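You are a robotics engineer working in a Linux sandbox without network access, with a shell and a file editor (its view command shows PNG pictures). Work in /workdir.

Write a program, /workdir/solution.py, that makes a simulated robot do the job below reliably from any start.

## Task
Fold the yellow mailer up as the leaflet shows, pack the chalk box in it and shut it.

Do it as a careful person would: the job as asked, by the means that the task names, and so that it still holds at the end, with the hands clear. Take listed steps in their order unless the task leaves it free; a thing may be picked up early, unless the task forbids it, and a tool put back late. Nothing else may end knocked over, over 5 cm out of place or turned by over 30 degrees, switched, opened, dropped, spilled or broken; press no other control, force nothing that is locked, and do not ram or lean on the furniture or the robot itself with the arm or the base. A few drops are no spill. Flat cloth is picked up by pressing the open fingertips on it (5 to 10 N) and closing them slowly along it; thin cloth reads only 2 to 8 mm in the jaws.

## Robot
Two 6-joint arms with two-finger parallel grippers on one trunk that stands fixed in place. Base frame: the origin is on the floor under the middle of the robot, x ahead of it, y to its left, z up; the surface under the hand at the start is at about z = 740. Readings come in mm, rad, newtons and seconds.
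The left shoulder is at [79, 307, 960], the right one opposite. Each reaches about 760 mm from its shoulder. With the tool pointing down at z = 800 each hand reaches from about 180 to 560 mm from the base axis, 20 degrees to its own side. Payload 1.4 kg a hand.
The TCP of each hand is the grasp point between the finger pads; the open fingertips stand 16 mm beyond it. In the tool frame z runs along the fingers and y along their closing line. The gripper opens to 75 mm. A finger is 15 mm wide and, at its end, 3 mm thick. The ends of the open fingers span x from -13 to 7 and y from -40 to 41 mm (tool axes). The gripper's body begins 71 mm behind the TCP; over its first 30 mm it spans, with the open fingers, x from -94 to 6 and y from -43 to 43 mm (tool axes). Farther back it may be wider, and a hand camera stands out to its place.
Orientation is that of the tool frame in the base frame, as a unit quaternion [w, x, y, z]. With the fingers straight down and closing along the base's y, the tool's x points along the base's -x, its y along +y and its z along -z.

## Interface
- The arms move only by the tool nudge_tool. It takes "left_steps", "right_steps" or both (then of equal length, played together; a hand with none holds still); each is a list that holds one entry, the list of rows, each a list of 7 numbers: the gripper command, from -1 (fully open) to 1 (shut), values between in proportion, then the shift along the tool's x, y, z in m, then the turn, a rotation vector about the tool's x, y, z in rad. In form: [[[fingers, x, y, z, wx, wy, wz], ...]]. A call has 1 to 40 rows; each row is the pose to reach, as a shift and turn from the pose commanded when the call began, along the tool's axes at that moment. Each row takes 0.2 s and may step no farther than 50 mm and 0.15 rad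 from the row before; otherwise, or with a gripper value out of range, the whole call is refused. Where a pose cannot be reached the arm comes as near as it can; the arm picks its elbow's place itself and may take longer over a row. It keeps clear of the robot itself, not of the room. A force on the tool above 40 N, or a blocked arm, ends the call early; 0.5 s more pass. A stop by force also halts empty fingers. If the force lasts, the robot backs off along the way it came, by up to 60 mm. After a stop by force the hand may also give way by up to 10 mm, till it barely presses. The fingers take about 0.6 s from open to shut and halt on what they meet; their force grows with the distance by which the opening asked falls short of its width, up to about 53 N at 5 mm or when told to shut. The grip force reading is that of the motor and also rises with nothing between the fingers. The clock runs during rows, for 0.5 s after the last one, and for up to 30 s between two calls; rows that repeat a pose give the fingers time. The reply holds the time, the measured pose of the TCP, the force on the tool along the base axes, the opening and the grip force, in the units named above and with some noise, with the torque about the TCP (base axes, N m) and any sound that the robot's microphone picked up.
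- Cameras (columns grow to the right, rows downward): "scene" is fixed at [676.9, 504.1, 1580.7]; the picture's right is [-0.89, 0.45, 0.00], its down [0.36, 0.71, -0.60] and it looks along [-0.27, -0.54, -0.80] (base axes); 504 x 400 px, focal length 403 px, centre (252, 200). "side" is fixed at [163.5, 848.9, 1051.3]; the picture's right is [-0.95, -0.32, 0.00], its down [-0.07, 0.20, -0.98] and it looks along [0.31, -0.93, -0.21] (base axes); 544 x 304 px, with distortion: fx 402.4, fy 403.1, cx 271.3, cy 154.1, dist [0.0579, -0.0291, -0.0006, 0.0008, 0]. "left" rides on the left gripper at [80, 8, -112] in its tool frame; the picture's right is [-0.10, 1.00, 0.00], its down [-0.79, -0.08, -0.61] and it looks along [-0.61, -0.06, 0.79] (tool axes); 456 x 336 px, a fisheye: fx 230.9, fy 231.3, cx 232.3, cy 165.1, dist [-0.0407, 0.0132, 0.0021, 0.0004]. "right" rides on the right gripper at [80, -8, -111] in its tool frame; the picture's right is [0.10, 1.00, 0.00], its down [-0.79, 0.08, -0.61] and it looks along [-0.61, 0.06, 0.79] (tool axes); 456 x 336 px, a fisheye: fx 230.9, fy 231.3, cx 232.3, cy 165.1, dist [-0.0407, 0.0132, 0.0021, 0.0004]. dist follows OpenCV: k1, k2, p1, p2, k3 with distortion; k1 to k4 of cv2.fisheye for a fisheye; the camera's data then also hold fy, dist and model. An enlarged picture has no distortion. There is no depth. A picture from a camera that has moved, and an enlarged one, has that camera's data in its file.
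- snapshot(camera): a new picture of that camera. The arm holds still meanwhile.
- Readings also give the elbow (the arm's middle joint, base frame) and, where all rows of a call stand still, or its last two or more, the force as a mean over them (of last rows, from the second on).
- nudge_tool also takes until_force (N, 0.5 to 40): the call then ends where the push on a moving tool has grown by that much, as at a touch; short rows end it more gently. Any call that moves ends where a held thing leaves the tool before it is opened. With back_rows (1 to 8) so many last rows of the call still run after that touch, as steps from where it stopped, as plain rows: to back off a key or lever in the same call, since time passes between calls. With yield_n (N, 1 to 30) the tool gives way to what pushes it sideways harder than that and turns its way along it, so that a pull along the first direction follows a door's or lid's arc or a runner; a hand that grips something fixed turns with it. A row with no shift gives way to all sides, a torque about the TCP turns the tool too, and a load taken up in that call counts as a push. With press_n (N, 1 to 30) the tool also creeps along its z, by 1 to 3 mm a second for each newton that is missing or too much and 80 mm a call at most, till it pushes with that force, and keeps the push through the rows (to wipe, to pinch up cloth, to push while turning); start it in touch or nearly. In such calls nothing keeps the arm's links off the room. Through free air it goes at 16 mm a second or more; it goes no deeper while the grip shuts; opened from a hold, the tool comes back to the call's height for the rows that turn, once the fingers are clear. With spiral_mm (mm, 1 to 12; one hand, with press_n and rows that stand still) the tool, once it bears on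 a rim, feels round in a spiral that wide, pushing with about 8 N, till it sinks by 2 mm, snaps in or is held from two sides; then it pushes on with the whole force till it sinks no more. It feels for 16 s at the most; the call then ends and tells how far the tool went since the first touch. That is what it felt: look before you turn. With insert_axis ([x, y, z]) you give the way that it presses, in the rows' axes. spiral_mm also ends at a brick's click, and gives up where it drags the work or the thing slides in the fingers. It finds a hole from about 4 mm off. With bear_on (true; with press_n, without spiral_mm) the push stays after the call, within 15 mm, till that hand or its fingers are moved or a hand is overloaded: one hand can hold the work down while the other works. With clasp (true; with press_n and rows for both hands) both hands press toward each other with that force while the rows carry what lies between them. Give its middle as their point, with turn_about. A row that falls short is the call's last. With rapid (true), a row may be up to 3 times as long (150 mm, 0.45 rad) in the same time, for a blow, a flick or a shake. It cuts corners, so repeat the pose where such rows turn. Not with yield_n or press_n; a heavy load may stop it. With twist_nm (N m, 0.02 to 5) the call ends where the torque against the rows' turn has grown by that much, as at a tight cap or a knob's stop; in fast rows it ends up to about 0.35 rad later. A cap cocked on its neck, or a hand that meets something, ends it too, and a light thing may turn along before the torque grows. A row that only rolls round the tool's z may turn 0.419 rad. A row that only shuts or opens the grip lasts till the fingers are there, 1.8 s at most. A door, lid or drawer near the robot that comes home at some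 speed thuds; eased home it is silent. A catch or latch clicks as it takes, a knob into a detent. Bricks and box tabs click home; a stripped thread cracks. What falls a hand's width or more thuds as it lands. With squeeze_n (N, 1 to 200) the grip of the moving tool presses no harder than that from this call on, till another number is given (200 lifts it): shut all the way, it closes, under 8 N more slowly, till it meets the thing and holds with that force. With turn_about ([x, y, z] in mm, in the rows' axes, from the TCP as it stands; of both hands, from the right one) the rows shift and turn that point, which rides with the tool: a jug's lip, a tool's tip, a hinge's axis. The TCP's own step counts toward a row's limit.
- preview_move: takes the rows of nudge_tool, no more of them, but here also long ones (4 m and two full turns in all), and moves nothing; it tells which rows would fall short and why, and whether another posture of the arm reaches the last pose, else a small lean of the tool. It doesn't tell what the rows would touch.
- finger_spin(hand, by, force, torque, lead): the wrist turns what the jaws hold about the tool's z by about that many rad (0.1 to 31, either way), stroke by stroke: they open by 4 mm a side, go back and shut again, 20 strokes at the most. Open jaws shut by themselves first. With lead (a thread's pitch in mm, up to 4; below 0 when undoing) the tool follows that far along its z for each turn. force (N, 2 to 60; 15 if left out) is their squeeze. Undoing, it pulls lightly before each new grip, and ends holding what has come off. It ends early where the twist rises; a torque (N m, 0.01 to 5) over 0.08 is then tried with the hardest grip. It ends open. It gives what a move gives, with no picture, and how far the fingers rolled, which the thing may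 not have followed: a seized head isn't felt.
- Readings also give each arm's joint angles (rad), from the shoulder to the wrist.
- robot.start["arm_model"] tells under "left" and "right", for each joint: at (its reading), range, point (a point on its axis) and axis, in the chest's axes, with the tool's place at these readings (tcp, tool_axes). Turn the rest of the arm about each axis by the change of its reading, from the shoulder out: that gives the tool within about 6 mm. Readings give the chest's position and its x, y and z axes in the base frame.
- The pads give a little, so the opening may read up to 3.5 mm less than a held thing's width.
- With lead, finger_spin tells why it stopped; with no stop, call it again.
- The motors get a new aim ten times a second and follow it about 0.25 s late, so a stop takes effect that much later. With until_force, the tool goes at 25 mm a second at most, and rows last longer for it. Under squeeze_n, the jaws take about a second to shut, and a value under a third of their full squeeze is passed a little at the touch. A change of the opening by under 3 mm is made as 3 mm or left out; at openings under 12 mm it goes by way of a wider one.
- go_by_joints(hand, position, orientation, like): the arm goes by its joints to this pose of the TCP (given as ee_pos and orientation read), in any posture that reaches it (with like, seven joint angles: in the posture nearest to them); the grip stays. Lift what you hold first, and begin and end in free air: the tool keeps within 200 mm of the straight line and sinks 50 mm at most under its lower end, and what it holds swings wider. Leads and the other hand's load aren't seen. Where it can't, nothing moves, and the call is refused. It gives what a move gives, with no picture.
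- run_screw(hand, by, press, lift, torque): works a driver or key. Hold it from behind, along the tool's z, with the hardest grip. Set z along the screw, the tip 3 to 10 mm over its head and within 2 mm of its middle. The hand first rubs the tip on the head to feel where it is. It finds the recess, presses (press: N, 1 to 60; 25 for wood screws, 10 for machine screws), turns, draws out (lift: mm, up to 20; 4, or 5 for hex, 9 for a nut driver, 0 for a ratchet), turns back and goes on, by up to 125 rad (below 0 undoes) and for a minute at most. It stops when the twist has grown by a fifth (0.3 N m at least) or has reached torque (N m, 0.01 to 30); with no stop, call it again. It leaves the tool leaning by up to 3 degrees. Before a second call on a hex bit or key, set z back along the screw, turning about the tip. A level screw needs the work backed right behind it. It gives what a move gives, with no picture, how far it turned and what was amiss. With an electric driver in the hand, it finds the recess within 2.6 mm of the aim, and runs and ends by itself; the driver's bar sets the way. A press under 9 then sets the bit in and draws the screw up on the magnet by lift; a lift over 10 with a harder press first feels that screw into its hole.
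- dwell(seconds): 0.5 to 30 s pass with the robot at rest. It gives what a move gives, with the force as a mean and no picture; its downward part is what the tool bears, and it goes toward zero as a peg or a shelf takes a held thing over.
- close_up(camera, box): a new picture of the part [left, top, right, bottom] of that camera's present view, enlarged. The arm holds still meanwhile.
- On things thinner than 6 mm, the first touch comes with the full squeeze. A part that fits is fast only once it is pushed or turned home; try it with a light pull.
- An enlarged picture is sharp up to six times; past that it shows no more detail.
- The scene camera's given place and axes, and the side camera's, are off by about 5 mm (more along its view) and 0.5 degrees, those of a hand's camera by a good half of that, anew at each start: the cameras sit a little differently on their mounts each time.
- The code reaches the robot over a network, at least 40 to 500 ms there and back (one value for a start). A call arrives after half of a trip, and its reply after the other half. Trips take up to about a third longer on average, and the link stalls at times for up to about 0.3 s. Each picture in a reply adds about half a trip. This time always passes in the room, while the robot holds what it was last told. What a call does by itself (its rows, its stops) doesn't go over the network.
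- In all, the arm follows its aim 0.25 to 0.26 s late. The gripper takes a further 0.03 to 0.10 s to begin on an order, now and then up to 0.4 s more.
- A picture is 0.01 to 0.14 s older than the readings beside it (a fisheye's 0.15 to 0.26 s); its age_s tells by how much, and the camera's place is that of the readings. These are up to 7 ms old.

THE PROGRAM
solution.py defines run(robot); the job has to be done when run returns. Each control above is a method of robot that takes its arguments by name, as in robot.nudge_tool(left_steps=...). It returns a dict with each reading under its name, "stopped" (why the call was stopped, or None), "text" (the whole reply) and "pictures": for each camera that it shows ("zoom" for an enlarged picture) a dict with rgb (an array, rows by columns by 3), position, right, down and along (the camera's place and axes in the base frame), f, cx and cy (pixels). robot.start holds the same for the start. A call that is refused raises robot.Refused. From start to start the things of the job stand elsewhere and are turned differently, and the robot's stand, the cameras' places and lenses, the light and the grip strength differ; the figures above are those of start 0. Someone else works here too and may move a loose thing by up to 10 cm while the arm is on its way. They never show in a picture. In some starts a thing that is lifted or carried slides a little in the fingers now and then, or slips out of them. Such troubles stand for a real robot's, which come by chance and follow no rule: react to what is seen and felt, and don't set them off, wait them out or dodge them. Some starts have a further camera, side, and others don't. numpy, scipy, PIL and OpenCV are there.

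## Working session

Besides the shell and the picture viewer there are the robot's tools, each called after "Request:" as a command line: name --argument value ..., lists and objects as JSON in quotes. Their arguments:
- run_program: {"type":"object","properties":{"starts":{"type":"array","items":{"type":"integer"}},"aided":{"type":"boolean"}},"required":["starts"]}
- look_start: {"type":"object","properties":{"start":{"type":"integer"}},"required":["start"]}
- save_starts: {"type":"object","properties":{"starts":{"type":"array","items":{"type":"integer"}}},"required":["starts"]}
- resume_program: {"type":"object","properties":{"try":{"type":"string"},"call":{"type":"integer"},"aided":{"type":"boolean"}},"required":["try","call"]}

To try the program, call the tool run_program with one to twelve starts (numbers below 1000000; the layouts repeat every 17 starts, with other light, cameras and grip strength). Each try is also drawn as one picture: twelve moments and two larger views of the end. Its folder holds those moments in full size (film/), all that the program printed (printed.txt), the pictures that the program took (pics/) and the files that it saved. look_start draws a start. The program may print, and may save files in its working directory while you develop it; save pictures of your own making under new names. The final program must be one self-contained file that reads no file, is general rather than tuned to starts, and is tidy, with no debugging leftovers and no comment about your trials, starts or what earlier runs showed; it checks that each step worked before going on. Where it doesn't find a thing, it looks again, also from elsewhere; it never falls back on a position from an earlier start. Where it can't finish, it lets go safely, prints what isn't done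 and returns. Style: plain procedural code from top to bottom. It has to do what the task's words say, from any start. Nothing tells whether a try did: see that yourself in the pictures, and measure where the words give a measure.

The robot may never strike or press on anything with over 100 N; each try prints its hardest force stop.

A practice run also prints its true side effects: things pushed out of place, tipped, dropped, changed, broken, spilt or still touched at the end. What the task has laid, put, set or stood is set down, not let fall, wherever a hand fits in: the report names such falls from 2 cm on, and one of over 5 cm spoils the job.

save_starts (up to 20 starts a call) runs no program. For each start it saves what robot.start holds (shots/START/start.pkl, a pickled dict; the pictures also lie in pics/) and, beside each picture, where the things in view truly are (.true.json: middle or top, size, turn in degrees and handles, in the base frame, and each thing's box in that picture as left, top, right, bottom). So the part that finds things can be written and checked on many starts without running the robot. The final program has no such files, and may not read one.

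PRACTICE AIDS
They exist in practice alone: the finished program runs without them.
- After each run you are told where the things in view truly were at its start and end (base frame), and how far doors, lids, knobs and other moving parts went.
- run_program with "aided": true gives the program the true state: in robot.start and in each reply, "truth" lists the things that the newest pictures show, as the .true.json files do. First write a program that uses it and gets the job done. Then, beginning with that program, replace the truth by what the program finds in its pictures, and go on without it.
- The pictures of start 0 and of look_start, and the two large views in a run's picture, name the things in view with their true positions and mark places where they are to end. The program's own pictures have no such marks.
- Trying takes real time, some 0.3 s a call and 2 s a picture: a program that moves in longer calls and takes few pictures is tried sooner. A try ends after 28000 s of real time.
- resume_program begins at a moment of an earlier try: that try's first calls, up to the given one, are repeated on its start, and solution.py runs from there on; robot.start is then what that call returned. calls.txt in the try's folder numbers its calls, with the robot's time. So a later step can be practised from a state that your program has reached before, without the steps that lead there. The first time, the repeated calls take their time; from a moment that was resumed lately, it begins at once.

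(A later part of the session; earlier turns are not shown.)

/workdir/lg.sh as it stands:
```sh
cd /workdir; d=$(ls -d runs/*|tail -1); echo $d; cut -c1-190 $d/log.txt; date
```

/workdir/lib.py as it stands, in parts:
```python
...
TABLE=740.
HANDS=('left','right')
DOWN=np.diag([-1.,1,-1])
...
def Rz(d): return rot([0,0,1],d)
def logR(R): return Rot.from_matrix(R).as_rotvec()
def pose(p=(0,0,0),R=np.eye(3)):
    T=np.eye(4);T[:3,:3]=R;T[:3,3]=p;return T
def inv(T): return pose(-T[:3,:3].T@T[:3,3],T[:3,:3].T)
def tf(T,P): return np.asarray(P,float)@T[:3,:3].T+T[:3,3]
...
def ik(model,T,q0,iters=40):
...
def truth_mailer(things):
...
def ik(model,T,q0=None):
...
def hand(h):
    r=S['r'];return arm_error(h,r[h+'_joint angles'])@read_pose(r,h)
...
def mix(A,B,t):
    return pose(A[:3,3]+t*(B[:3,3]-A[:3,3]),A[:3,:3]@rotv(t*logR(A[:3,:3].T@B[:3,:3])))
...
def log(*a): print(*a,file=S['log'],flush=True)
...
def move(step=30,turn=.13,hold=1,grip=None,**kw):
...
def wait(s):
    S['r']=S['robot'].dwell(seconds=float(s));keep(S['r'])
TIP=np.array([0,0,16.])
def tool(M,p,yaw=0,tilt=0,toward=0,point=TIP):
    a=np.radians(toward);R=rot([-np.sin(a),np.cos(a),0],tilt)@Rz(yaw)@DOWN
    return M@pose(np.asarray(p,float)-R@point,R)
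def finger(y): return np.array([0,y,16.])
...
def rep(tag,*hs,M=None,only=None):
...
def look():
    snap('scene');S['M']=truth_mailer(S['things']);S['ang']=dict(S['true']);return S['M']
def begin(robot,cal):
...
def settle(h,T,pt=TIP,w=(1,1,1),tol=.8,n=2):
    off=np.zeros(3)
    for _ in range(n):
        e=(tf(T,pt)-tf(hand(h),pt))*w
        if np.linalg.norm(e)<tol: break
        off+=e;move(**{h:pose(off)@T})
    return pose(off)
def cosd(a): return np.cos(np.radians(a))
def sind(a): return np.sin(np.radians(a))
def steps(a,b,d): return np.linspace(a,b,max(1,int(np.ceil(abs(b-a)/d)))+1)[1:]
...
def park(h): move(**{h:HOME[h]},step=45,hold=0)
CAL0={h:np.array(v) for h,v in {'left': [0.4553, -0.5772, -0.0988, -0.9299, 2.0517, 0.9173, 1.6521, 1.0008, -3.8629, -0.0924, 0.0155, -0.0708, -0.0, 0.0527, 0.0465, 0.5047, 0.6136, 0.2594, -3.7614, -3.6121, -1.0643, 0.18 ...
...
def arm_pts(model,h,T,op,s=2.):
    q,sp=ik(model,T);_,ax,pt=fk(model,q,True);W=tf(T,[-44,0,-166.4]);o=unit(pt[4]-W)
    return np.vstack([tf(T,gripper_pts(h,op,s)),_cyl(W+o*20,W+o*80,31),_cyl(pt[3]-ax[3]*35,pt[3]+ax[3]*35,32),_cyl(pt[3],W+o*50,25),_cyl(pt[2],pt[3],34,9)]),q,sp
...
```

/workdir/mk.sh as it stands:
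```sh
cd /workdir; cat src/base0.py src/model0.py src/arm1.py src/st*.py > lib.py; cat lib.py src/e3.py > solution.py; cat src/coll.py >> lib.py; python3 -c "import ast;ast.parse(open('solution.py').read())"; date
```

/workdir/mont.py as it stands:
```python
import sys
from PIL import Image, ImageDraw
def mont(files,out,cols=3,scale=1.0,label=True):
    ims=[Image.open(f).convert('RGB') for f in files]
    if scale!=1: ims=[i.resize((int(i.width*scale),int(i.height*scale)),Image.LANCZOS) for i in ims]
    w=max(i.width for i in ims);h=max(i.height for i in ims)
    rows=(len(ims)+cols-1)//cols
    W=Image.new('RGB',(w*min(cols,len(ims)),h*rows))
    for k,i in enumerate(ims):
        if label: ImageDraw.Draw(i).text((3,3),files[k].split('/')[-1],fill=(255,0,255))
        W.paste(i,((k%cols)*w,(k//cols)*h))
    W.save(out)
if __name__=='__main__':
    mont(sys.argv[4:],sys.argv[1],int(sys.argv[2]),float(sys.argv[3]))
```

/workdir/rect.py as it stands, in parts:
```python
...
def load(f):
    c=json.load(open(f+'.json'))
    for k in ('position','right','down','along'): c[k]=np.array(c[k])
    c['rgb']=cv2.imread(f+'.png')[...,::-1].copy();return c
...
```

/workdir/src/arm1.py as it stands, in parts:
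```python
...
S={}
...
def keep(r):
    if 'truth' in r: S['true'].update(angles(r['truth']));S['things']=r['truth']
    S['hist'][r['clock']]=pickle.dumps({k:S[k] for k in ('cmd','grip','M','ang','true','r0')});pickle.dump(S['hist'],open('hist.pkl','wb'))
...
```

```bash
cd /workdir; cat src/model0.py; cat src/arm1.py
```

```text
CARD=1.6
def mirror(P,su=1,sv=1): return [(u*su,v*sv) for u,v in P]
def both(half): return half+mirror(half,1,-1)[::-1]
def build_panels():
    P={}
    def add(name,parent,point,axis,outline): P[name]=dict(parent=parent,point=np.array([*point,CARD/2]),axis=np.array([*axis,0.]),outline=np.array(outline,float))
    add('floor',None,(0,0),(1,0),both([(-56,95.6),(56,95.6)]))
    notch=[(-107.2,10.5),(-101.8,9.1),(-98,5.2),(-96.7,0)]
    add('front','floor',(-56,0),(0,1),both([(-56,93.1),(-107.2,93.1)]+notch))
    add('back','floor',(56,0),(0,-1),both([(56,93.1),(107.9,93.1)]))
    add('lid','back',(107.9,0),(0,-1),both([(107.9,87.2),(217.6,87.2)]))
    add('flap','lid',(217.6,0),(0,-1),both([(217.6,82.6),(241,82.6),(249.6,80.9),(256.9,76),(261.8,68.7),(263.5,60)]))
    ear=[(57.8,93.3),(58.5,140.6),(62.2,143.8),(90.2,143.8),(104.3,118.8),(106.2,93.3)]
    for n,s in (('left',1),('right',-1)):
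        add(n+' front ear','front',(0,93.3*s),(s,0),mirror(ear,-1,s))
        add(n+' back ear','back',(0,93.3*s),(s,0),mirror(ear,1,s))
        add(n+' outer','floor',(0,95.6*s),(s,0),mirror([(-56,95.6),(-56,147.2),(56,147.2),(56,95.6)],1,s))
        add(n+' top',n+' outer',(0,147.7*s),(s,0),mirror([(-53.3,147.2),(-53.2,152.6),(53.2,152.6),(53.3,147.2)],1,s))
        add(n+' inner',n+' top',(0,152.6*s),(s,0),mirror([(-53.2,152.6),(-50.6,201.2),(-39.5,201.2),(-38,202.8),(-21.5,202.8),(-20,201.2),(20,201.2),(21.5,202.8),(38,202.8),(39.5,201.2),(50.6,201.2),(53.2,152.6)],1,s))
        add(n+' wing','lid',(0,87.4*s),(s,0),mirror([(110,87.2),(112,96),(117.3,104.7),(124,111.3),(132,117.5),(156,130.1),(196.6,130.1),(212,87.2)],1,s))
    return P
PANELS=build_panels()
def panel_frames(M,ang):
    F={}
    for n,p in PANELS.items():
        F[n]=M if p['parent'] is None else F[p['parent']]@about(p['point'],rotv(p['axis']*np.radians(ang.get(n,0))))
    return F
def outline_samples(P,step=4.):
    area=np.sum(P[:,0]*np.roll(P[:,1],-1)-P[:,1]*np.roll(P[:,0],-1));pts=[];tan=[]
    for a,b in zip(P,np.roll(P,-1,0)):
        L=np.linalg.norm(b-a)
        if L<1e-6: continue
        n=max(1,int(round(L/step)))
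        for k in range(n): pts.append(a+(b-a)*(k+.5)/n);tan.append((b-a)/L*np.sign(area))
    return np.array(pts),np.array(tan)
for p in PANELS.values():
    p['pts'],t=outline_samples(p['outline']);p['tan']=t;p['out']=np.c_[t[:,1],-t[:,0]]
def lift(P,z): return np.c_[P,np.full(len(P),z)]
def yellowness(rgb):
    f=rgb.astype('f4');return (f[...,0]+f[...,1])/2-f[...,2]
def sample(img,uv): return cv2.remap(img,uv[...,0].astype('f4'),uv[...,1].astype('f4'),cv2.INTER_LINEAR,borderMode=cv2.BORDER_REPLICATE)
def draw_model(c,C,M,ang,scale=2):
    im=cv2.resize(c['rgb'],None,fx=scale,fy=scale,interpolation=cv2.INTER_CUBIC);F=panel_frames(M,ang)
    for n,p in PANELS.items():
        uv,ok=project(c,tf(inv(C)@F[n],lift(p['pts'],CARD)))
        for x,y in uv[ok]: cv2.circle(im,(int((x+.5)*scale),int((y+.5)*scale)),1,(255,0,0),-1)
    return im
def grav(model,q):
    T,ax,pt=fk(model,q,True)
    coms=[(pt[1]+pt[2])/2,(pt[2]+pt[3])/2,(pt[3]+pt[4])/2,(pt[4]+pt[5])/2,tf(T,[-40,0,-85])];m=[1.47,.98,.47,.4,.65]
    tau=np.zeros(6)
    for k,(c,mm) in enumerate(zip(coms,m)):
        d=c-pt[:k+2];tau[:k+2]+=-9.81*mm/1000*(ax[:k+2,0]*d[:,1]-ax[:k+2,1]*d[:,0])
    return tau
S={}
def arm_error(h,q,x=None):
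    x=S['cal'][h] if x is None else x;model=S['model'][h]
    q2=np.array(q,float);q2[JI]+=np.radians(x[:6]+x[12:18]*grav(model,q))
    B=about([60,300 if h=='left' else -300,920],rotv(np.radians(x[21:24])))@pose(x[18:21])
    return B@fk(model,q2)@inv(fk(model,q))
def hand(h):
    r=S['r'];return arm_error(h,r[h+'_joint angles'])@read_pose(r,h)
def to_read(h,T):
    Tr=T
    for _ in range(2):
        q,e=ik(S['model'][h],Tr);Tr=inv(arm_error(h,q))@T
    return Tr,e
def mix(A,B,t):
    return pose(A[:3,3]+t*(B[:3,3]-A[:3,3]),A[:3,:3]@rotv(t*logR(A[:3,:3].T@B[:3,:3])))
def gap(A,B): return np.linalg.norm(A[:3,3]-B[:3,3]),np.linalg.norm(logR(A[:3,:3].T@B[:3,:3]))
def log(*a): print(*a,file=S['log'],flush=True)
def keep(r):
    if 'truth' in r: S['true'].update(angles(r['truth']));S['things']=r['truth']
    S['hist'][r['clock']]=pickle.dumps({k:S[k] for k in ('cmd','grip','M','ang','true','r0')});pickle.dump(S['hist'],open('hist.pkl','wb'))
def move(step=30,turn=.13,hold=1,grip=None,**kw):
    W={};G={};grip=grip or {}
    for h in HANDS:
        if h not in kw and h not in grip: continue
        P=kw.pop(h,None);g=grip.get(h,S['grip'][h]);worst=1;W[h]=[S['cmd'][h]]
        if P is None: W[h].append(S['cmd'][h])
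        else:
            for T in ([P] if isinstance(P,np.ndarray) else P):
                Tr,e=to_read(h,T);W[h].append(Tr);worst=min(worst,e)
        if worst<0: log('UNREACH',h,round(worst,2))
        G[h]=[S['grip'][h],*g] if np.ndim(g) else [g]*len(W[h])
    m=max(len(w) for w in W.values());rows={h:[] for h in W}
    for h in W: G[h]+=[G[h][-1]]*(m-len(W[h]));W[h]+=[W[h][-1]]*(m-len(W[h]))
    for i in range(1,m):
        n=int(max(max(gap(W[h][i-1],W[h][i])[0]/step,gap(W[h][i-1],W[h][i])[1]/turn) for h in W))+1
        for h in W: rows[h]+=[(mix(W[h][i-1],W[h][i],k/n),G[h][i-1]+(G[h][i]-G[h][i-1])*k/n) for k in range(1,n+1)]
    for h in W: rows[h]+=[rows[h][-1]]*hold
    for a in range(0,len(rows[h]),40):
        args={}
        for h in W:
            I=inv(S['cmd'][h]);args[h+'_steps']=[[[float(v) for v in (np.clip(1-g/37.5,-1,1),*((I@T)[:3,3]/1000),*logR((I@T)[:3,:3]))] for T,g in rows[h][a:a+40]]]
        r=S['r']=S['robot'].nudge_tool(**args,**kw)
        for h in W:
            S['cmd'][h],S['grip'][h]=rows[h][a:a+40][-1]
            if any(k.startswith(h+' hand') for k in r): log('NOTE',h,[r[k][-80:] for k in r if k.startswith(h+' hand')]);S['cmd'][h]=read_pose(r,h)
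        if r['stopped']:
            log('STOP',r['stopped'])
            for h in HANDS: S['cmd'][h]=read_pose(r,h)
        for k in r:
            if 'sound' in k or 'heard' in k or 'micro' in k: log('SOUND',k,r[k])
        S['r0']={k:v for k,v in r.items() if k not in('pictures','text')};keep(r)
        if r['stopped']: break
    return r
def wait(s):
    S['r']=S['robot'].dwell(seconds=float(s));keep(S['r'])
TIP=np.array([0,0,16.])
def tool(M,p,yaw=0,tilt=0,toward=0,point=TIP):
    a=np.radians(toward);R=rot([-np.sin(a),np.cos(a),0],tilt)@Rz(yaw)@DOWN
    return M@pose(np.asarray(p,float)-R@point,R)
def finger(y): return np.array([0,y,16.])
def angles(things):
    return {t['name'][14:]:t['now'] for t in things if 'now' in t and t['name'].startswith('yellow')}
def rep(tag,*hs,M=None,only=None):
    r=S['r'];M=S['M'] if M is None else M;o=[f"{r['clock']} {tag}"]
    for h in hs:
        H=inv(M)@hand(h);o.append(f"{h[0].upper()}{tf(H,TIP)} lag{(S['cmd'][h][:3,3]-read_pose(r,h)[:3,3])@M[:3,:3]} op{r[h+'_opening']:.0f} g{r[h+'_grip_force']:.0f}")
    t={k:v for k,v in S['true'].items() if abs(v-S['shown'].get(k,0))>1};S['shown'].update(t)
    o.append(' '.join(f"{''.join(w[0] for w in k.split()) if k!='tuck flap' else 'flap'}={v:.0f}" for k,v in sorted(t.items())))
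    if any(t['name']=='yellow mailer' for t in S['things']):
        m=[t for t in S['things'] if t['name']=='yellow mailer'][0];D=inv(S['M'])@truth_mailer(S['things']);a=np.degrees(np.arctan2(D[1,0],D[0,0]))
        if np.hypot(*D[:2,3])>2 or abs(a)>1 or m['tilt']>1: o.append(f"M{D[:2,3]} {a:.0f} t{m['tilt']}")
    log(' | '.join(o))
def zoom(p,rad,cam='scene'):
    c=S['st']['pictures'][cam];X=tf(inv(cam_pose(c))@S['M'],np.array(p,float));uv,_=project(c,X);r=rad*c['f']/X[2];h,w=c['rgb'].shape[:2];a=w/h
    keep(S['robot'].close_up(camera=cam,box=[int(max(0,uv[0]-r*a)),int(max(0,uv[1]-r)),int(min(w,uv[0]+r*a)),int(min(h,uv[1]+r))]))
def snap(cam): keep(S['robot'].snapshot(camera=cam))
def look():
    snap('scene');S['M']=truth_mailer(S['things']);S['ang']=dict(S['true']);return S['M']
def begin(robot,cal):
    r=st=robot.start
    if st['clock']>0: st=pickle.load(open('/workdir/shots/0/start.pkl','rb'))
    S.update(robot=robot,st=st,r=r,model=st['arm_model'],cal=cal,log=open('log.txt','w'),hist={},true={},shown={},things=r.get('truth',[]),r0=None)
    if r['clock']>0:
        import glob
        for f in sorted(glob.glob('/workdir/runs/*/hist.pkl'))[::-1]:
            H=pickle.load(open(f,'rb'));k=[t for t in H if abs(t-r['clock'])<.06]
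            if k: S.update(pickle.loads(H[k[0]]));S['r']=S['r0'];S['shown']=dict(S['true']);log('resumed',f);break
        else: raise RuntimeError('no history')
    else: S.update(cmd={h:read_pose(r,h) for h in HANDS},grip={h:75. for h in HANDS},M=truth_mailer(r['truth']),ang={})
def settle(h,T,pt=TIP,w=(1,1,1),tol=.8,n=2):
    off=np.zeros(3)
    for _ in range(n):
        e=(tf(T,pt)-tf(hand(h),pt))*w
        if np.linalg.norm(e)<tol: break
        off+=e;move(**{h:pose(off)@T})
    return pose(off)
def cosd(a): return np.cos(np.radians(a))
def sind(a): return np.sin(np.radians(a))
def steps(a,b,d): return np.linspace(a,b,max(1,int(np.ceil(abs(b-a)/d)))+1)[1:]
HOME={'left':pose([300,330,980],DOWN),'right':pose([300,-330,980],DOWN)}
def rise(h,z=130,**kw):
    T=hand(h);move(**{h:pose([0,0,max(0,TABLE+z-tf(T,TIP)[2])])@T},hold=0,**kw)
def park(h): move(**{h:HOME[h]},step=45,hold=0)
CAL0={h:np.array(v) for h,v in {'left': [0.4553, -0.5772, -0.0988, -0.9299, 2.0517, 0.9173, 1.6521, 1.0008, -3.8629, -0.0924, 0.0155, -0.0708, -0.0, 0.0527, 0.0465, 0.5047, 0.6136, 0.2594, -3.7614, -3.6121, -1.0643, 0.1837, -0.558, -0.0126], 'right': [0.2749, -0.2823, -0.156, 1.6544, 0.2893, -1.7881, -1.3439, -0.2029, -0.7591, 0.0277, 0.0646, 0.0813, -0.0, 0.0439, 0.1165, 0.4939, 1.1606, 0.1124, 8.6986, 3.3726, -6.7242, -0.1862, -1.0245, 0.0077]}.items()}
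```

```bash
cd /workdir; cat src/st1.py; cat src/e3.py; cat src/coll.py
```

```text
def slide_blank(goal):
    M=S['M'];L=lambda M,z:tool(M,[0,0,z],yaw=-90)
    move(left=[L(M,100),L(M,10)],grip=dict(left=72),hold=0);move(left=L(M,-22),step=10);rep('press','left')
    move(left=[L(mix(M,goal,t),-22) for t in np.linspace(0,1,9)[1:]],step=12,turn=.08);rep('slid','left',M=goal)
    move(left=pose([0,0,12])@hand('left'));rise('left')
def nip(h,E,reach,name,roll=32,yaw=-90):
    """E: frame on the hinge, x pointing inward; reach: distance of the free edge"""
    op=72;d=op-reach-5
    L=lambda z,t=0,w=op/2:tool(E,[d,0,z],yaw,t,0,finger(w if yaw<0 else -w))
    move(**{h:[L(90),L(12+52*sind(S['ang'].get(name,0)))]},grip={h:op},squeeze_n=200);o=settle(h,L(12),finger(op/2 if yaw<0 else -op/2),(1,1,0))
    move(**{h:o@L(-58)},step=10)
    move(grip={h:0},squeeze_n=13);rep('shut',h,M=E);w=S['r'][h+'_opening']/2
    for a,b in ((0,roll/2),(roll/2,roll)):
        move(**{h:[o@L(-58+t/4,t,w) for t in steps(a,b,2.5)]},hold=0);rep('roll',h,M=E)
    wait(3);w=S['r'][h+'_opening']/2;H=hand(h)
    move(**{h:pose([0,0,3])@H@pose([0,(-1 if yaw<0 else 1)*(36-w),0])},grip={h:72},squeeze_n=200,step=8,hold=2)
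    move(**{h:pose([0,0,70])@hand(h)},hold=0);rep('let go',h,M=E)
def on_wall(E,a,r,hand_at=None,dz=0,v=0):
    return tool(E,[-r*cosd(a),v,.8+dz+r*sind(a)],-90,(a if hand_at is None else hand_at)-90,0)
def pinch_fold(h,E,a,at,goal,seconds,v=0):
    op=26 if at-a>12 else 40;r=max(22,(op/2*cosd(at)+2)/sind(a));r=min(r,36)
    move(**{h:[on_wall(E,a,70,at,60,v),on_wall(E,a,66,at,0,v)]},grip={h:op},squeeze_n=200)
    move(**{h:on_wall(E,a,r,at,0,v)},step=8);rep('around',h,M=E)
    move(grip={h:0},hold=2);rep('pinch',h,M=E)
    if S['r'][h+'_opening']<.6: log('missed');return
    move(**{h:[on_wall(E,b,r,None,-7,v) for b in steps(at,goal,7)]});rep('folded',h,M=E)
    wait(seconds);back=.62*(goal-11)
    move(**{h:[on_wall(E,b,r,None,-3,v) for b in steps(goal,max(back,at),7)]},hold=0)
    move(**{h:on_wall(E,back,r+4,max(back,at),0,v)},grip={h:36},hold=2)
    move(**{h:[on_wall(E,back,70,max(back,at),0,v),on_wall(E,back,70,max(back,at),60,v)]},hold=0);rep('free',h,M=E)
def front_wall():
    for _ in range(3):
        nip('left',S['M']@pose([-56,40,0]),51.2*cosd(S['ang'].get('front wall',0)),'front wall',36);look()
        if S['ang']['front wall']>14: break
    park('left');look()
    pinch_fold('right',S['M']@pose([-56,35,0]),S['ang']['front wall'],35,108,10);park('right');look()
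    pinch_fold('left',S['M']@pose([-56,45,0]),S['ang']['front wall'],75,147,20);look()
def run(robot):
    begin(robot,CAL0);park('right');look()
    slide_blank(pose([345,25,740],Rz(90)));look();log('M',S['M'][:2,3],np.degrees(np.arctan2(S['M'][1,0],S['M'][0,0])))
    front_wall()
from scipy.spatial import cKDTree
def _box(x,y,z,s=5.):
    g=[np.linspace(a,b,max(2,int((b-a)/s)+1)) for a,b in (x,y,z)];P=np.stack(np.meshgrid(*g),-1).reshape(-1,3)
    return P[np.any([np.isclose(P[:,i],v) for i,r in enumerate((x,y,z)) for v in r],0)]
def _cyl(a,b,r,s=6.):
    a=np.array(a,float);b=np.array(b,float);d=unit(b-a);e=unit(np.cross(d,[.3,.5,.8]));f=np.cross(d,e);t=np.linspace(0,6.28,int(6.28*r/s)+2)
    ring=np.outer(np.cos(t),e)+np.outer(np.sin(t),f)
    return np.vstack([p+r*ring for p in np.linspace(a,b,int(np.linalg.norm(b-a)/s)+2)]+[p+k*r*ring for p in (a,b) for k in (.3,.65)])
def finger_pts(op,s=2.):
    out=[]
    for z in np.arange(16,-59,-s):
        x0=np.interp(-z,[-16,0,20,33,42,50],[-6,-20,-38,-55,-72,-97]);th=np.interp(-z,[-16,0,12,20,40,50],[2.5,4.5,6.5,10,18,22])
        for x in np.linspace(x0,5.5,int((5.5-x0)/(s*1.5))+2):
            for sg in (1,-1): out+=[(x,sg*op/2,z),(x,sg*(op/2+th),z)]
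    return np.array(out)
def gripper_pts(h,op,s=2.):
    y=8 if h=='left' else -8;w=max(43,op/2+24)
    return np.vstack([finger_pts(op,s),_box((-100,6),(-w,w),(-72,-58)),_box((-92,-2),(-42,42),(-84,-72)),_cyl((-44,0,-84),(-44,0,-195),29),_box((-95,-72),(-15,15),(-108,-84)),_box((-16,75),(y-6,y+6),(-127,-118)),_cyl((87,y-13,-120),(87,y+13,-120),15)])
def arm_pts(model,h,T,op,s=2.):
    q,sp=ik(model,T);_,ax,pt=fk(model,q,True);W=tf(T,[-44,0,-166.4]);o=unit(pt[4]-W)
    return np.vstack([tf(T,gripper_pts(h,op,s)),_cyl(W+o*20,W+o*80,31),_cyl(pt[3]-ax[3]*35,pt[3]+ax[3]*35,32),_cyl(pt[3],W+o*50,25),_cyl(pt[2],pt[3],34,9)]),q,sp
def clearance(model,TL,opL,TR,opR):
    A,ql,sl=arm_pts(model['left'],'left',TL,opL,4);B,qr,sr=arm_pts(model['right'],'right',TR,opR,4)
    d,i=cKDTree(A).query(B);k=d.argmin()
    return d[k],tf(inv(TL),A[i[k]]),tf(inv(TR),B[k]),sl,sr,min(A[:,2].min(),B[:,2].min())-TABLE
```

```bash
cd /workdir; python3 - <<'E'
s=open('src/arm1.py').read()
s=s.replace("    S['hist'][r['clock']]=pickle.dumps({k:S[k] for k in ('cmd','grip','M','ang','true','r0')});pickle.dump(S['hist'],open('hist.pkl','wb'))","    if 'clock' in r: S['hist'][r['clock']]=pickle.dumps({k:S[k] for k in ('cmd','grip','M','ang','true','r0')});pickle.dump(S['hist'],open('hist.pkl','wb'))")
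s=s.replace("S['r']=S['robot'].dwell(seconds=float(s));keep(S['r'])","r=S['r']=S['robot'].dwell(seconds=float(s));S['r0']={k:v for k,v in r.items() if k not in('pictures','text')};keep(r)")
open('src/arm1.py','w').write(s)
E
sh mk.sh
```

```text
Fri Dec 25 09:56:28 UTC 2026
```

Request:
run_program --starts '[0]' --aided true

```text
start 0: the program ran to its end; ended at 109 s after 47 calls; force stops 0; side effects: present front is still touched; picture: runs/023_start0/film.png
truly, at the start (base frame, mm): yellow mailer middle [360.0, -37.0, 741.0], turned -73.0 degrees; chalk box middle [449.0, -312.0, 752.0], turned -96.0 degrees; yellow mailer inside top [363.0, -36.0, 742.0], turned -73.0 degrees; yellow mailer right front ear middle [318.0, -173.0, 741.0], turned to -0.0 degrees (shut 90.0, open 0.0); bed knob middle [284.0, 565.0, 753.0], turned 90.0 degrees; yellow mailer right inner wall middle [413.0, -207.0, 741.0], turned to 0.0 degrees (shut 90.0, open 0.0); yellow mailer right wall top middle [404.0, -180.0, 741.0], turned to 0.0 degrees (shut 90.0, open 0.0); yellow mailer right outer wall middle [396.0, -153.0, 741.0], turned to 0.0 degrees (shut 90.0, open 0.0); bed knob middle [324.0, 615.0, 753.0], turned 90.0 degrees; yellow mailer front wall middle [282.0, -61.0, 741.0], turned to 0.0 degrees (shut 90.0, open 0.0); tennis ball middle [537.0, 387.0, 773.0], turned 82.0 degrees; yellow mailer right back ear middle [471.0, -125.0, 741.0], turned to 0.0 degrees (shut 90.0, open 0.0); crown board middle [474.0, 575.0, 744.0], turned -89.0 degrees; shelf divider middle [314.0, 690.0, 767.0], turned -85.0 degrees; yellow mailer back wall middle [438.0, -12.0, 741.0], turned to -0.0 degrees (shut 90.0, open 0.0); yellow mailer left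 inner wall middle [307.0, 133.0, 741.0], turned to 0.0 degrees (shut 90.0, open 0.0)
truly, at the end (base frame, mm): yellow mailer middle [320.0, -36.0, 741.0], turned -68.0 degrees; chalk box middle [449.0, -312.0, 752.0], turned -96.0 degrees; yellow mailer inside top [323.0, -34.0, 742.0], turned -68.0 degrees; yellow mailer front wall middle [245.0, -66.0, 746.0], turned to 11.3 degrees (shut 90.0, open 0.0); yellow mailer left front ear middle [201.0, 43.0, 746.0], turned to 0.0 degrees (shut 90.0, open 0.0); yellow mailer left outer wall middle [274.0, 77.0, 741.0], turned to 0.1 degrees (shut 90.0, open 0.0); yellow mailer left wall top middle [263.0, 104.0, 741.0], turned to 0.1 degrees (shut 90.0, open 0.0); yellow mailer left inner wall middle [252.0, 129.0, 741.0], turned to 0.0 degrees (shut 90.0, open 0.0); yellow mailer right front ear middle [290.0, -175.0, 746.0], turned to 0.2 degrees (shut 90.0, open 0.0); yellow mailer back wall middle [396.0, -5.0, 741.0], turned to -0.3 degrees (shut 90.0, open 0.0); yellow mailer left back ear middle [350.0, 104.0, 741.0], turned to 0.0 degrees (shut 90.0, open 0.0); yellow mailer right outer wall middle [366.0, -148.0, 741.0], turned to 0.1 degrees (shut 90.0, open 0.0); yellow mailer right wall top middle [377.0, -175.0, 741.0], turned to -0.1 degrees (shut 90.0, open 0.0); yellow mailer right back ear middle [439.0, -114.0, 741.0], turned to 0.2 degrees (shut 90.0, open 0.0); yellow mailer right inner wall middle [387.0, -200.0, 741.0], turned to -0.1 degrees (shut 90.0, open 0.0); yellow mailer lid middle [470.0, 26.0, 741.0], turned to 0.2 degrees (shut 90.0, open 0.0)
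truly, parts that move: yellow mailer right front ear turns from 90 (shut) to 0 (open) degrees: -0 at the start, -0 to 0.2 on the way, 0.2 at the end; yellow mailer right inner wall turns from 90 (shut) to 0 (open) degrees: 0 at the start, -0.1 to 0 on the way, -0.1 at the end; yellow mailer right wall top turns from 90 (shut) to 0 (open) degrees: 0 at the start, -0.1 to 0 on the way, -0.1 at the end; yellow mailer right outer wall turns from 90 (shut) to 0 (open) degrees: 0 at the start, 0 to 0.2 on the way, 0.1 at the end; yellow mailer front wall turns from 90 (shut) to 0 (open) degrees: 0 at the start, 0 to 26.8 on the way, 11.3 at the end; yellow mailer right back ear turns from 90 (shut) to 0 (open) degrees: 0 at the start, 0 to 0.2 on the way, 0.2 at the end; yellow mailer back wall turns from 90 (shut) to 0 (open) degrees: -0 at the start, -0.5 to -0 on the way, -0.3 at the end; yellow mailer left inner wall turns from 90 (shut) to 0 (open) degrees: 0 at the start, 0 to 0 on the way, 0 at the end
```

```bash
cd /workdir; sh lg.sh
```

```text
runs/023_start0
7.7 press | L[ 0.1 -0.6  1.3] lag[ -0.3   0.6 -23.3] op72 g0 | 
11.8 slid | L[-35.3 -35.8   6.5] lag[ 33.3  34.7 -27.6] op72 g0 |  | M[-2.4 19.5] 1 t0
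M [351. -18.] 18.016358719078788
27.6 shut | L[-19.3   0.2  -1.7] lag[ -1.6   0.9 -56.3] op68 g11 | 
30.3 roll | L[-9.  -1.1  6.9] lag[ -8.    2.  -49.9] op44 g0 | 
33.0 roll | L[-3.  -3.1  1.5] lag[ -9.4   3.6 -30.6] op0 g41 |  | M[-15.2  -1.3] 1 t0
40.5 let go | L[-34.5  -1.1  93.1] lag[ 0.6 -1.4  3.5] op72 g0 |  | M[-16.6  -0.8] 1 t0
51.6 shut | L[-19.1  -0.9  -1.8] lag[ -1.4   1.3 -56.2] op68 g10 | 
54.3 roll | L[-10.8  -2.8   7.4] lag[ -5.9   2.9 -50.5] op47 g0 | fw=1 | M[-2.6 -0.6] 0 t0
56.6 roll | L[-0.7 -4.4  3.9] lag[-11.1   4.1 -33. ] op5 g0 |  | M[-10.9  -1.9] 1 t0
64.2 let go | L[-35.5  -4.8  93.2] lag[ 0.1 -0.8  3.2] op72 g0 |  | M[-15.  -2.] 1 t0
75.3 shut | L[-18.9  -0.7  -1.8] lag[ -1.6   1.1 -56.2] op68 g11 | 
77.5 roll | L[-16.1  -0.8  10.7] lag[ -0.8   1.1 -53.8] op66 g10 | fw=27
81.1 roll | L[-7.7 -4.1  8.8] lag[ -4.8   3.9 -37.8] op22 g0 | fw=15 | M[-5.2 -1.8] 1 t0
88.6 let go | L[-36.7  -3.1  94.6] lag[-0.2 -2.2  2.5] op72 g0 |  | M[-10.4  -2.4] 1 t0
UNREACH right -0.58
NOTE right ["ow 9 (row 9: the arm would meet the robot's body; short by 8.0 mm and 0.035 rad)"]
UNREACH right -0.35
NOTE right ["ow 4 (row 4: the arm would meet the robot's body; short by 4.0 mm and 0.017 rad)"]
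96.0 around | R[-62.  -67.8  92.1] lag[0. 0. 0.] op26 g0 | 
97.4 pinch | R[-62.5 -68.3  91.9] lag[0.5 0.4 0.2] op0 g37 | 
missed
NOTE left [" 12 (row 12: the arm would meet the robot's body; short by 21.0 mm and 0.07 rad)"]
107.2 around | L[-20.5   3.5   8.3] lag[-0.7 -3.4 -2. ] op26 g0 | fw=7 | M[ 0.4 -1.2] 0 t3
108.6 pinch | L[-20.1   1.5   8.1] lag[-1.2 -1.5 -1.7] op0 g38 | fw=11 | M[ 6.7 -1.5] 1 t0
missed
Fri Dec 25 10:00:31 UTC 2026
```

View /workdir/runs/023_start0/film.png

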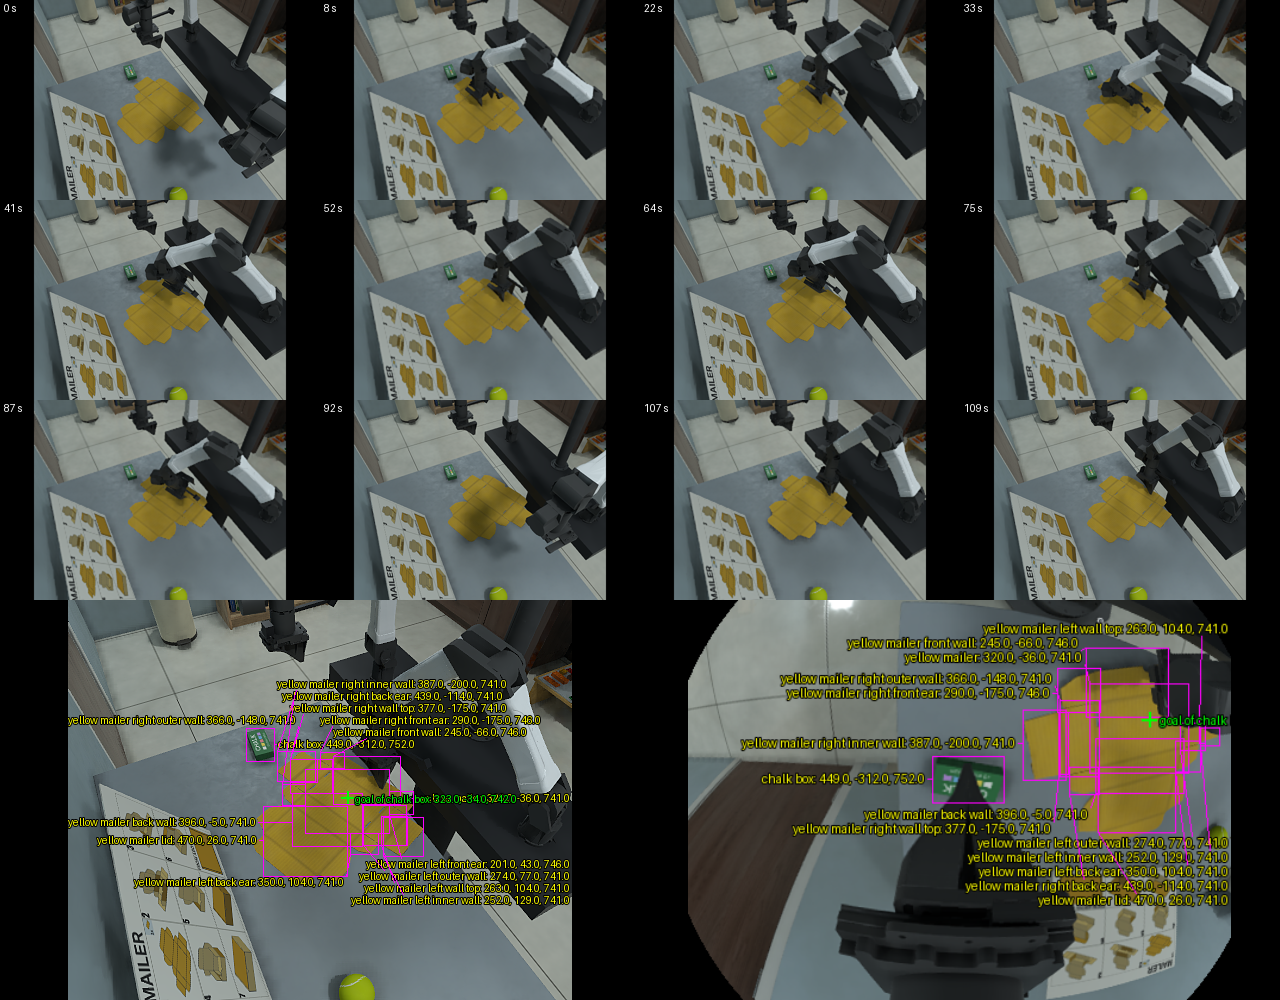

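```bash
cd /workdir; head -c 1800 runs/023_start0/calls.txt; ls runs/023_start0 runs/023_start0/film
```

```text
1 1.3 s nudge_tool
2 1.4 s snapshot
3 6.1 s nudge_tool
4 7.7 s nudge_tool
5 11.8 s nudge_tool
6 13.3 s nudge_tool
7 14.8 s nudge_tool
8 15.0 s snapshot
9 18.5 s nudge_tool
10 19.6 s nudge_tool
11 21.8 s nudge_tool
12 27.6 s nudge_tool
13 30.3 s nudge_tool
14 33.0 s nudge_tool
15 36.6 s dwell
16 39.2 s nudge_tool
17 40.5 s nudge_tool
18 40.6 s snapshot
19 43.3 s nudge_tool
20 45.8 s nudge_tool
21 51.6 s nudge_tool
22 54.3 s nudge_tool
23 56.6 s nudge_tool
24 60.3 s dwell
25 62.9 s nudge_tool
26 64.2 s nudge_tool
27 64.3 s snapshot
28 67.0 s nudge_tool
29 69.4 s nudge_tool
30 75.3 s nudge_tool
31 77.5 s nudge_tool
32 81.1 s nudge_tool
33 84.8 s dwell
34 87.4 s nudge_tool
35 88.6 s nudge_tool
36 88.8 s snapshot
37 91.7 s nudge_tool
38 91.8 s snapshot
39 94.5 s nudge_tool
40 96.0 s nudge_tool
41 97.4 s nudge_tool
42 100.0 s nudge_tool
43 100.2 s snapshot
44 103.3 s nudge_tool
45 107.2 s nudge_tool
46 108.6 s nudge_tool
47 108.7 s snapshot
runs/023_start0:
calls.txt
film
film.png
hist.pkl
log.txt
pics
printed.txt
solution.py

runs/023_start0/film:
00_0s.png
01_8s.png
02_22s.png
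03_33s.png
04_41s.png
05_52s.png
06_64s.png
07_75s.png
08_87s.png
09_92s.png
10_107s.png
11_109s.png
```

```bash
cd /workdir; cat > lay.py <<'E'
import json,glob,pickle
exec(open('lib.py').read())
for s in range(17):
    T={}
    for f in glob.glob(f'shots/{s}/pics/*.true.json'):
        d=json.load(open(f));d=d['things'] if isinstance(d,dict) else d
        for t in d: T[t['name']]=t
    M=truth_mailer(list(T.values()));az=np.degrees(np.arctan2(M[1,0],M[0,0]))
    st=pickle.load(open(f'shots/{s}/start.pkl','rb'))
    o=[(n,[int(x) for x in t['centre'][:2]]) for n,t in T.items() if not n.startswith('yellow') and n!='chalk box' and 'centre' in t]
    print(s,M[:2,3].round(),round(az),'chalk',T['chalk box']['centre'][:2],T['chalk box']['yaw'],'side' in st['pictures'],[(n[:9],c) for n,c in o if c[1]<560])
E
python3 lay.py
```

```text
0 [360. -37.] 17 chalk [449.0, -312.0] -96.0 True [('tennis ba', [537, 387])]
1 [265. 226.] -27 chalk [259.0, -53.0] 126.0 True []
2 [349. 116.] -14 chalk [375.0, -218.0] -179.0 True []
3 [247.  77.] -1 chalk [404.0, -200.0] 35.0 True []
4 [339. 160.] 26 chalk [338.0, -98.0] 33.0 True []
5 [456. 195.] 30 chalk [515.0, -186.0] 64.0 True []
6 [389. 146.] 24 chalk [444.0, -188.0] 1.0 True []
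7 [344. 147.] 15 chalk [578.0, -76.0] -13.0 True []
8 [304. 116.] 6 chalk [415.0, -145.0] -44.0 True []
9 [311.  85.] 4 chalk [305.0, -177.0] -25.0 True []
10 [362. 154.] 39 chalk [484.0, -80.0] -121.0 True [('tennis ba', [487, 478])]
11 [333. 106.] -31 chalk [355.0, -111.0] 172.0 True []
12 [325. 185.] 35 chalk [387.0, -152.0] 139.0 True []
13 [278. 150.] 8 chalk [292.0, -92.0] 59.0 True []
14 [439. 271.] -21 chalk [644.0, -101.0] 151.0 True []
15 [295.  62.] 26 chalk [242.0, -260.0] 35.0 True []
16 [341. 119.] -21 chalk [399.0, -85.0] -126.0 True []
```

```bash
cd /workdir; python3 mont.py m.png 5 0.62 $(for s in 1 2 3 4 5 6 7 8 9 10 11 12 13 14 15; do echo shots/$s/pics/000_scene.png; done)
```

```text
(no output)
```

View /workdir/m.png

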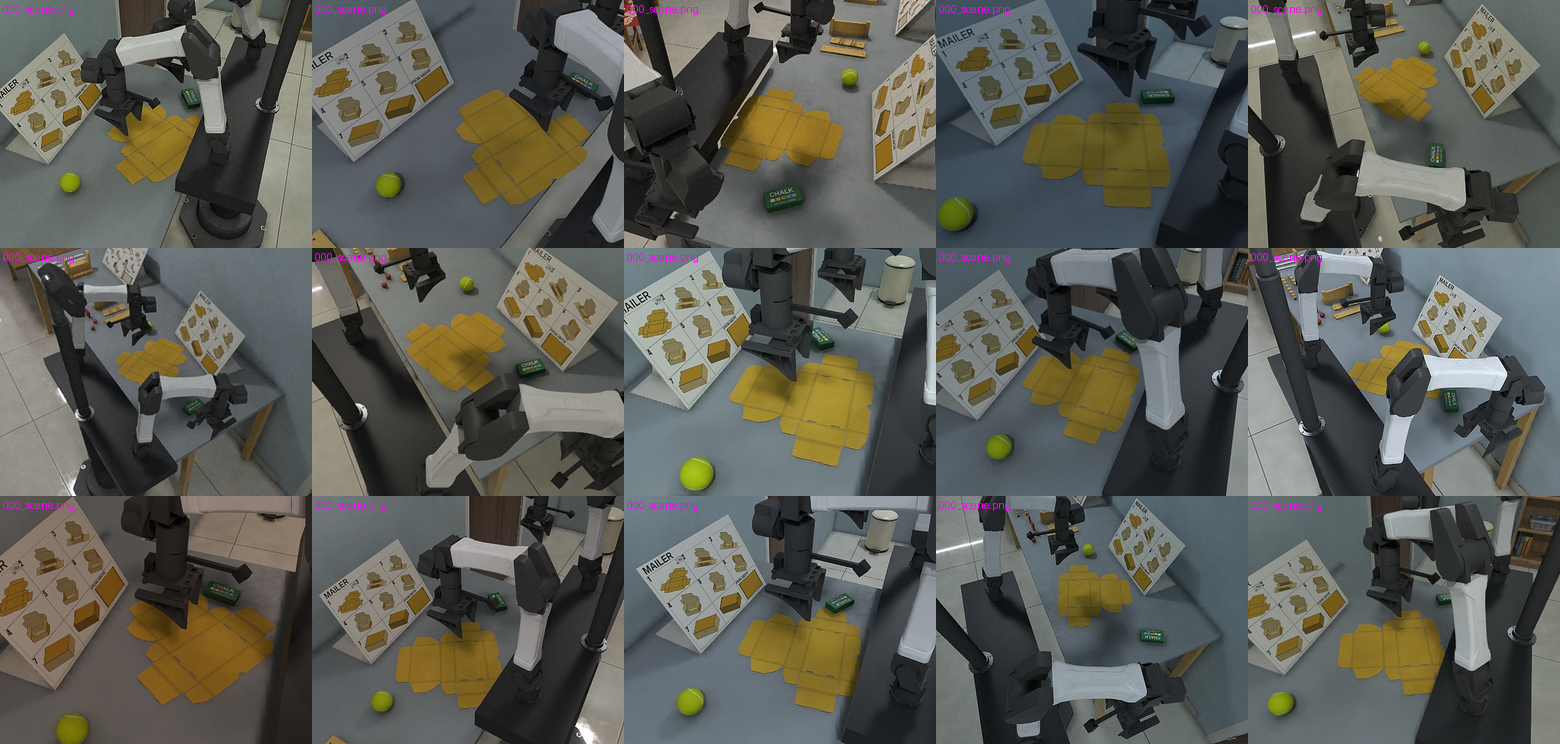

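```bash
cd /workdir
cat > reach.py <<'E'
exec(open('lib.py').read())
st=pickle.load(open('shots/0/start.pkl','rb'));model=st['arm_model']
def sp(h,T): return ik(model[h],T)[1]
def minx(h,T,op=30):
    P,q,s=arm_pts(model[h],h,T,op,6);k=(P[:,2]<900)&(P[:,2]>830);return P[k,0].min() if k.any() else 999
if __name__=='__main__':
  for xc,yc in((350,40),(406,40),(350,80)):
    for az in (40,55,70,90):
        M=pose([xc,yc,740],Rz(az))
        for yaw in(-90,90):
            E=M@pose([-56,45,0])
            f=lambda a:tool(E,[-30*cosd(a),0,30*sind(a)],yaw,a-90,0)
            print(xc,yc,az,yaw,[(a,round(sp('left',f(a)),2)) for a in(35,60,90,130,150)],round(minx('left',f(35)@pose([0,0,-40]))))
E
python3 reach.py | sed 's/np.float64//g'
```

```text
350 40 40 -90 [(35, (0.31)), (60, (0.68)), (90, (0.82)), (130, (0.58)), (150, (0.2))] 77
350 40 40 90 [(35, (-0.28)), (60, (-0.69)), (90, (-1.08)), (130, (-0.54)), (150, (-0.19))] 51
350 40 55 -90 [(35, (-0.18)), (60, (0.42)), (90, (0.78)), (130, (0.84)), (150, (0.52))] 97
350 40 55 90 [(35, (-0.06)), (60, (-0.4)), (90, (-0.75)), (130, (-0.93)), (150, (-0.58))] 87
350 40 70 -90 [(35, (-2.31)), (60, (0.16)), (90, (0.75)), (130, (0.85)), (150, (0.49))] 133
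350 40 70 90 [(35, (-0.31)), (60, (-0.17)), (90, (-0.45)), (130, (-0.78)), (150, (-0.96))] 141
350 40 90 -90 [(35, (-2.78)), (60, (-2.06)), (90, (0.7)), (130, (0.87)), (150, (0.63))] 203
350 40 90 90 [(35, (-2.45)), (60, (0.03)), (90, (-0.08)), (130, (-0.22)), (150, (-0.16))] 205
406 40 40 -90 [(35, (0.39)), (60, (0.69)), (90, (0.72)), (130, (0.34)), (150, (-0.18))] 133
406 40 40 90 [(35, (-0.48)), (60, (-0.86)), (90, (-0.96)), (130, (-0.47)), (150, (-0.15))] 107
406 40 55 -90 [(35, (-2.03)), (60, (0.38)), (90, (0.68)), (130, (0.66)), (150, (0.38))] 153
406 40 55 90 [(35, (-0.19)), (60, (-0.55)), (90, (-0.88)), (130, (-0.84)), (150, (-0.5))] 143
406 40 70 -90 [(35, (-2.5)), (60, (0.0)), (90, (0.63)), (130, (0.84)), (150, (0.49))] 189
406 40 70 90 [(35, (-2.01)), (60, (-0.29)), (90, (-0.57)), (130, (-0.9)), (150, (-1.07))] 197
406 40 90 -90 [(35, (-3.05)), (60, (-2.32)), (90, (0.57)), (130, (0.93)), (150, (0.59))] 259
406 40 90 90 [(35, (-2.64)), (60, (-0.13)), (90, (-0.19)), (130, (-0.34)), (150, (-0.28))] 255
350 80 40 -90 [(35, (0.48)), (60, (0.81)), (90, (0.88)), (130, (0.56)), (150, (0.17))] 77
350 80 40 90 [(35, (-0.31)), (60, (-0.74)), (90, (-0.99)), (130, (-0.41)), (150, (-0.08))] 51
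350 80 55 -90 [(35, (0.08)), (60, (0.56)), (90, (0.85)), (130, (0.83)), (150, (0.56))] 97
350 80 55 90 [(35, (-0.09)), (60, (-0.45)), (90, (-0.83)), (130, (-0.78)), (150, (-0.39))] 87
350 80 70 -90 [(35, (-2.01)), (60, (0.33)), (90, (0.82)), (130, (0.84)), (150, (0.49))] 133
350 80 70 90 [(35, (-0.07)), (60, (-0.2)), (90, (-0.52)), (130, (-0.95)), (150, (-0.93))] 141
350 80 90 -90 [(35, (-2.47)), (60, (0.03)), (90, (0.78)), (130, (0.8)), (150, (0.57))] 203
350 80 90 90 [(35, (-2.14)), (60, (0.06)), (90, (-0.14)), (130, (-0.35)), (150, (-0.34))] 205
```

```bash
cd /workdir; cat > src/st1.py <<'E'
def azim(M): return np.degrees(np.arctan2(M[1,0],M[0,0]))
def flat(x,y,az): return pose([x,y,TABLE],Rz(az))
def slide_blank(goal):
    M=S['M'];P={'left':[82,116],'right':[-82,-116]};lean={'left':90,'right':-90}
    at=lambda h,M,z:tool(np.eye(4),tf(M,[*P[h],z]),0,10,lean[h])
    move(**{h:[at(h,M,100),at(h,M,12)] for h in HANDS},grip={h:0 for h in HANDS});rep('over',*HANDS)
    move(**{h:at(h,M,-10) for h in HANDS},step=8);rep('press',*HANDS)
    off={h:np.zeros(3) for h in HANDS}
    move(**{h:[at(h,mix(M,goal,t),-10) for t in np.linspace(0,1,7)[1:]] for h in HANDS},step=12);rep('slid',*HANDS,M=goal)
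    for _ in range(1):
        for h in HANDS: off[h]+=(tf(goal,[*P[h],0])-tf(hand(h),TIP))*[1,1,0]
        move(**{h:pose(off[h])@at(h,goal,-10) for h in HANDS},step=8);rep('slid',*HANDS,M=goal)
    move(**{h:[pose([0,0,z])@hand(h) for z in (10,100)] for h in HANDS},hold=0)
def nip(h,E,reach,name,roll=32,yaw=-90,down=48,squeeze=13):
    """E: frame on the hinge, x pointing inward; reach: distance of the free edge"""
    op=74;d=op-reach-4;s=1 if yaw<0 else -1;w=33.5
    L=lambda z,t=0,w=op/2,d=d:tool(E,[d,0,z],yaw,t,0,finger(s*w))
    move(**{h:[L(90),L(10+52*sind(S['ang'].get(name,0)))]},grip={h:op},squeeze_n=200);o=settle(h,L(10),finger(s*op/2),(1,1,0))
    move(**{h:o@L(-10)},step=8);rep('touch',h,M=E)
    move(grip={h:2*w-1},hold=2);rep('seat',h,M=E);d-=op/2-w
    move(**{h:o@L(-down,1.5,w,d)},step=10);rep('press',h,M=E)
    move(grip={h:0},squeeze_n=squeeze);rep('shut',h,M=E)
    for a,b in ((1.5,roll/2),(roll/2,roll)):
        move(**{h:[o@L(-down+t/4,t,w,d) for t in steps(a,b,2.5)]},hold=0);rep('roll',h,M=E)
    wait(3);w=S['r'][h+'_opening']/2;H=hand(h)
    move(**{h:pose([0,0,3])@H@pose([0,-s*(36-w),0])},grip={h:72},squeeze_n=200,step=8,hold=2)
    move(**{h:pose([0,0,70])@hand(h)},hold=0);rep('let go',h,M=E)
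def on_wall(E,a,r,hand_at=None,dz=0,v=0):
    return tool(E,[-r*cosd(a),v,.8+dz+r*sind(a)],-90,(a if hand_at is None else hand_at)-90,0)
def pinch_front(h,goal):
    F=pose([-56,45,0]);M=S['M'];E=M@F;a=S['ang']['front wall'];at=36;op=26;r=30
    move(**{h:[on_wall(E,a,70,at,60),on_wall(E,a,64,at)]},grip={h:op},squeeze_n=200);o=settle(h,on_wall(E,a,64,at),tol=1.5)
    move(**{h:o@on_wall(E,a,r,at)},step=8);rep('around',h,M=E)
    move(grip={h:0},hold=2);rep('pinch',h,M=E)
    if S['r'][h+'_opening']<.3: log('missed')
    move(**{h:[on_wall(E,b,r,None,-2) for b in steps(at,70,7)]+[on_wall(mix(M,goal,t)@F,70,r,None,-2) for t in steps(0,1,.15)]});S['M']=goal;E=goal@F;rep('turned',h,M=E)
    move(**{h:[on_wall(E,b,r,None,-8) for b in steps(70,150,7)]});rep('folded',h,M=E)
    wait(20);rep('held',h,M=E);back=88
    move(**{h:[on_wall(E,b,r,None,-3) for b in steps(150,back,7)]},hold=0)
    move(grip={h:30},hold=2)
    move(**{h:on_wall(E,back,120)},hold=0);rep('free',h,M=E)
def front_wall(goal,**kw):
    for _ in range(3):
        nip('left',S['M']@pose([-56,40,0]),51.2*cosd(S['ang'].get('front wall',0)),'front wall',36,**kw);look();rep('nipped')
        if S['ang']['front wall']>14: break
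    pinch_front('left',goal);look();rep('front')
E
cat > src/e3.py <<'E'
def instance():
    import os
    for k in range(99):
        try: os.mkdir(f'/workdir/locks/{k}');return k
        except FileExistsError: pass
def probe(robot):
    out=[];rng=np.random.default_rng(0);move(left=pose([380,100,930],DOWN));I=inv(S['cmd']['left'])
    while len(out)<150:
        T=tool(np.eye(4),[rng.uniform(200,340),rng.uniform(-60,120),rng.uniform(745,800)],rng.uniform(-150,50),rng.uniform(20,62),rng.uniform(120,260))
        if ik(S['model']['left'],T)[1]<.1: continue
        D=I@T;r=robot.preview_move(left_steps=[[[-1.,*map(float,D[:3,3]/1000),*map(float,logR(D[:3,:3]))]]]);out.append((T,r['text']))
    pickle.dump(out,open('probe.pkl','wb'))
def run(robot):
    k=instance();t0=time.time();begin(robot,CAL0);log('instance',k,t0);park('right');look()
    if k==1: probe(robot);log('end',time.time());return
    slide_blank(flat(360,50,45));park('right');look();log('M',S['M'][:2,3],azim(S['M']))
    front_wall(flat(350,40,90));log('end',time.time())
E
sed -i 's|^cd /workdir; cat src/base0|cd /workdir; rm -rf locks; mkdir locks; cat src/base0|' mk.sh
cat > lg.sh <<'E'
cd /workdir; n=$(ls runs|tail -1|cut -c1-3); for d in runs/${n}_*; do echo $d; cut -c1-190 $d/log.txt | tail -n ${1:-200}; done; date
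E
sh mk.sh
```

```text
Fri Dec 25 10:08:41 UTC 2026
```

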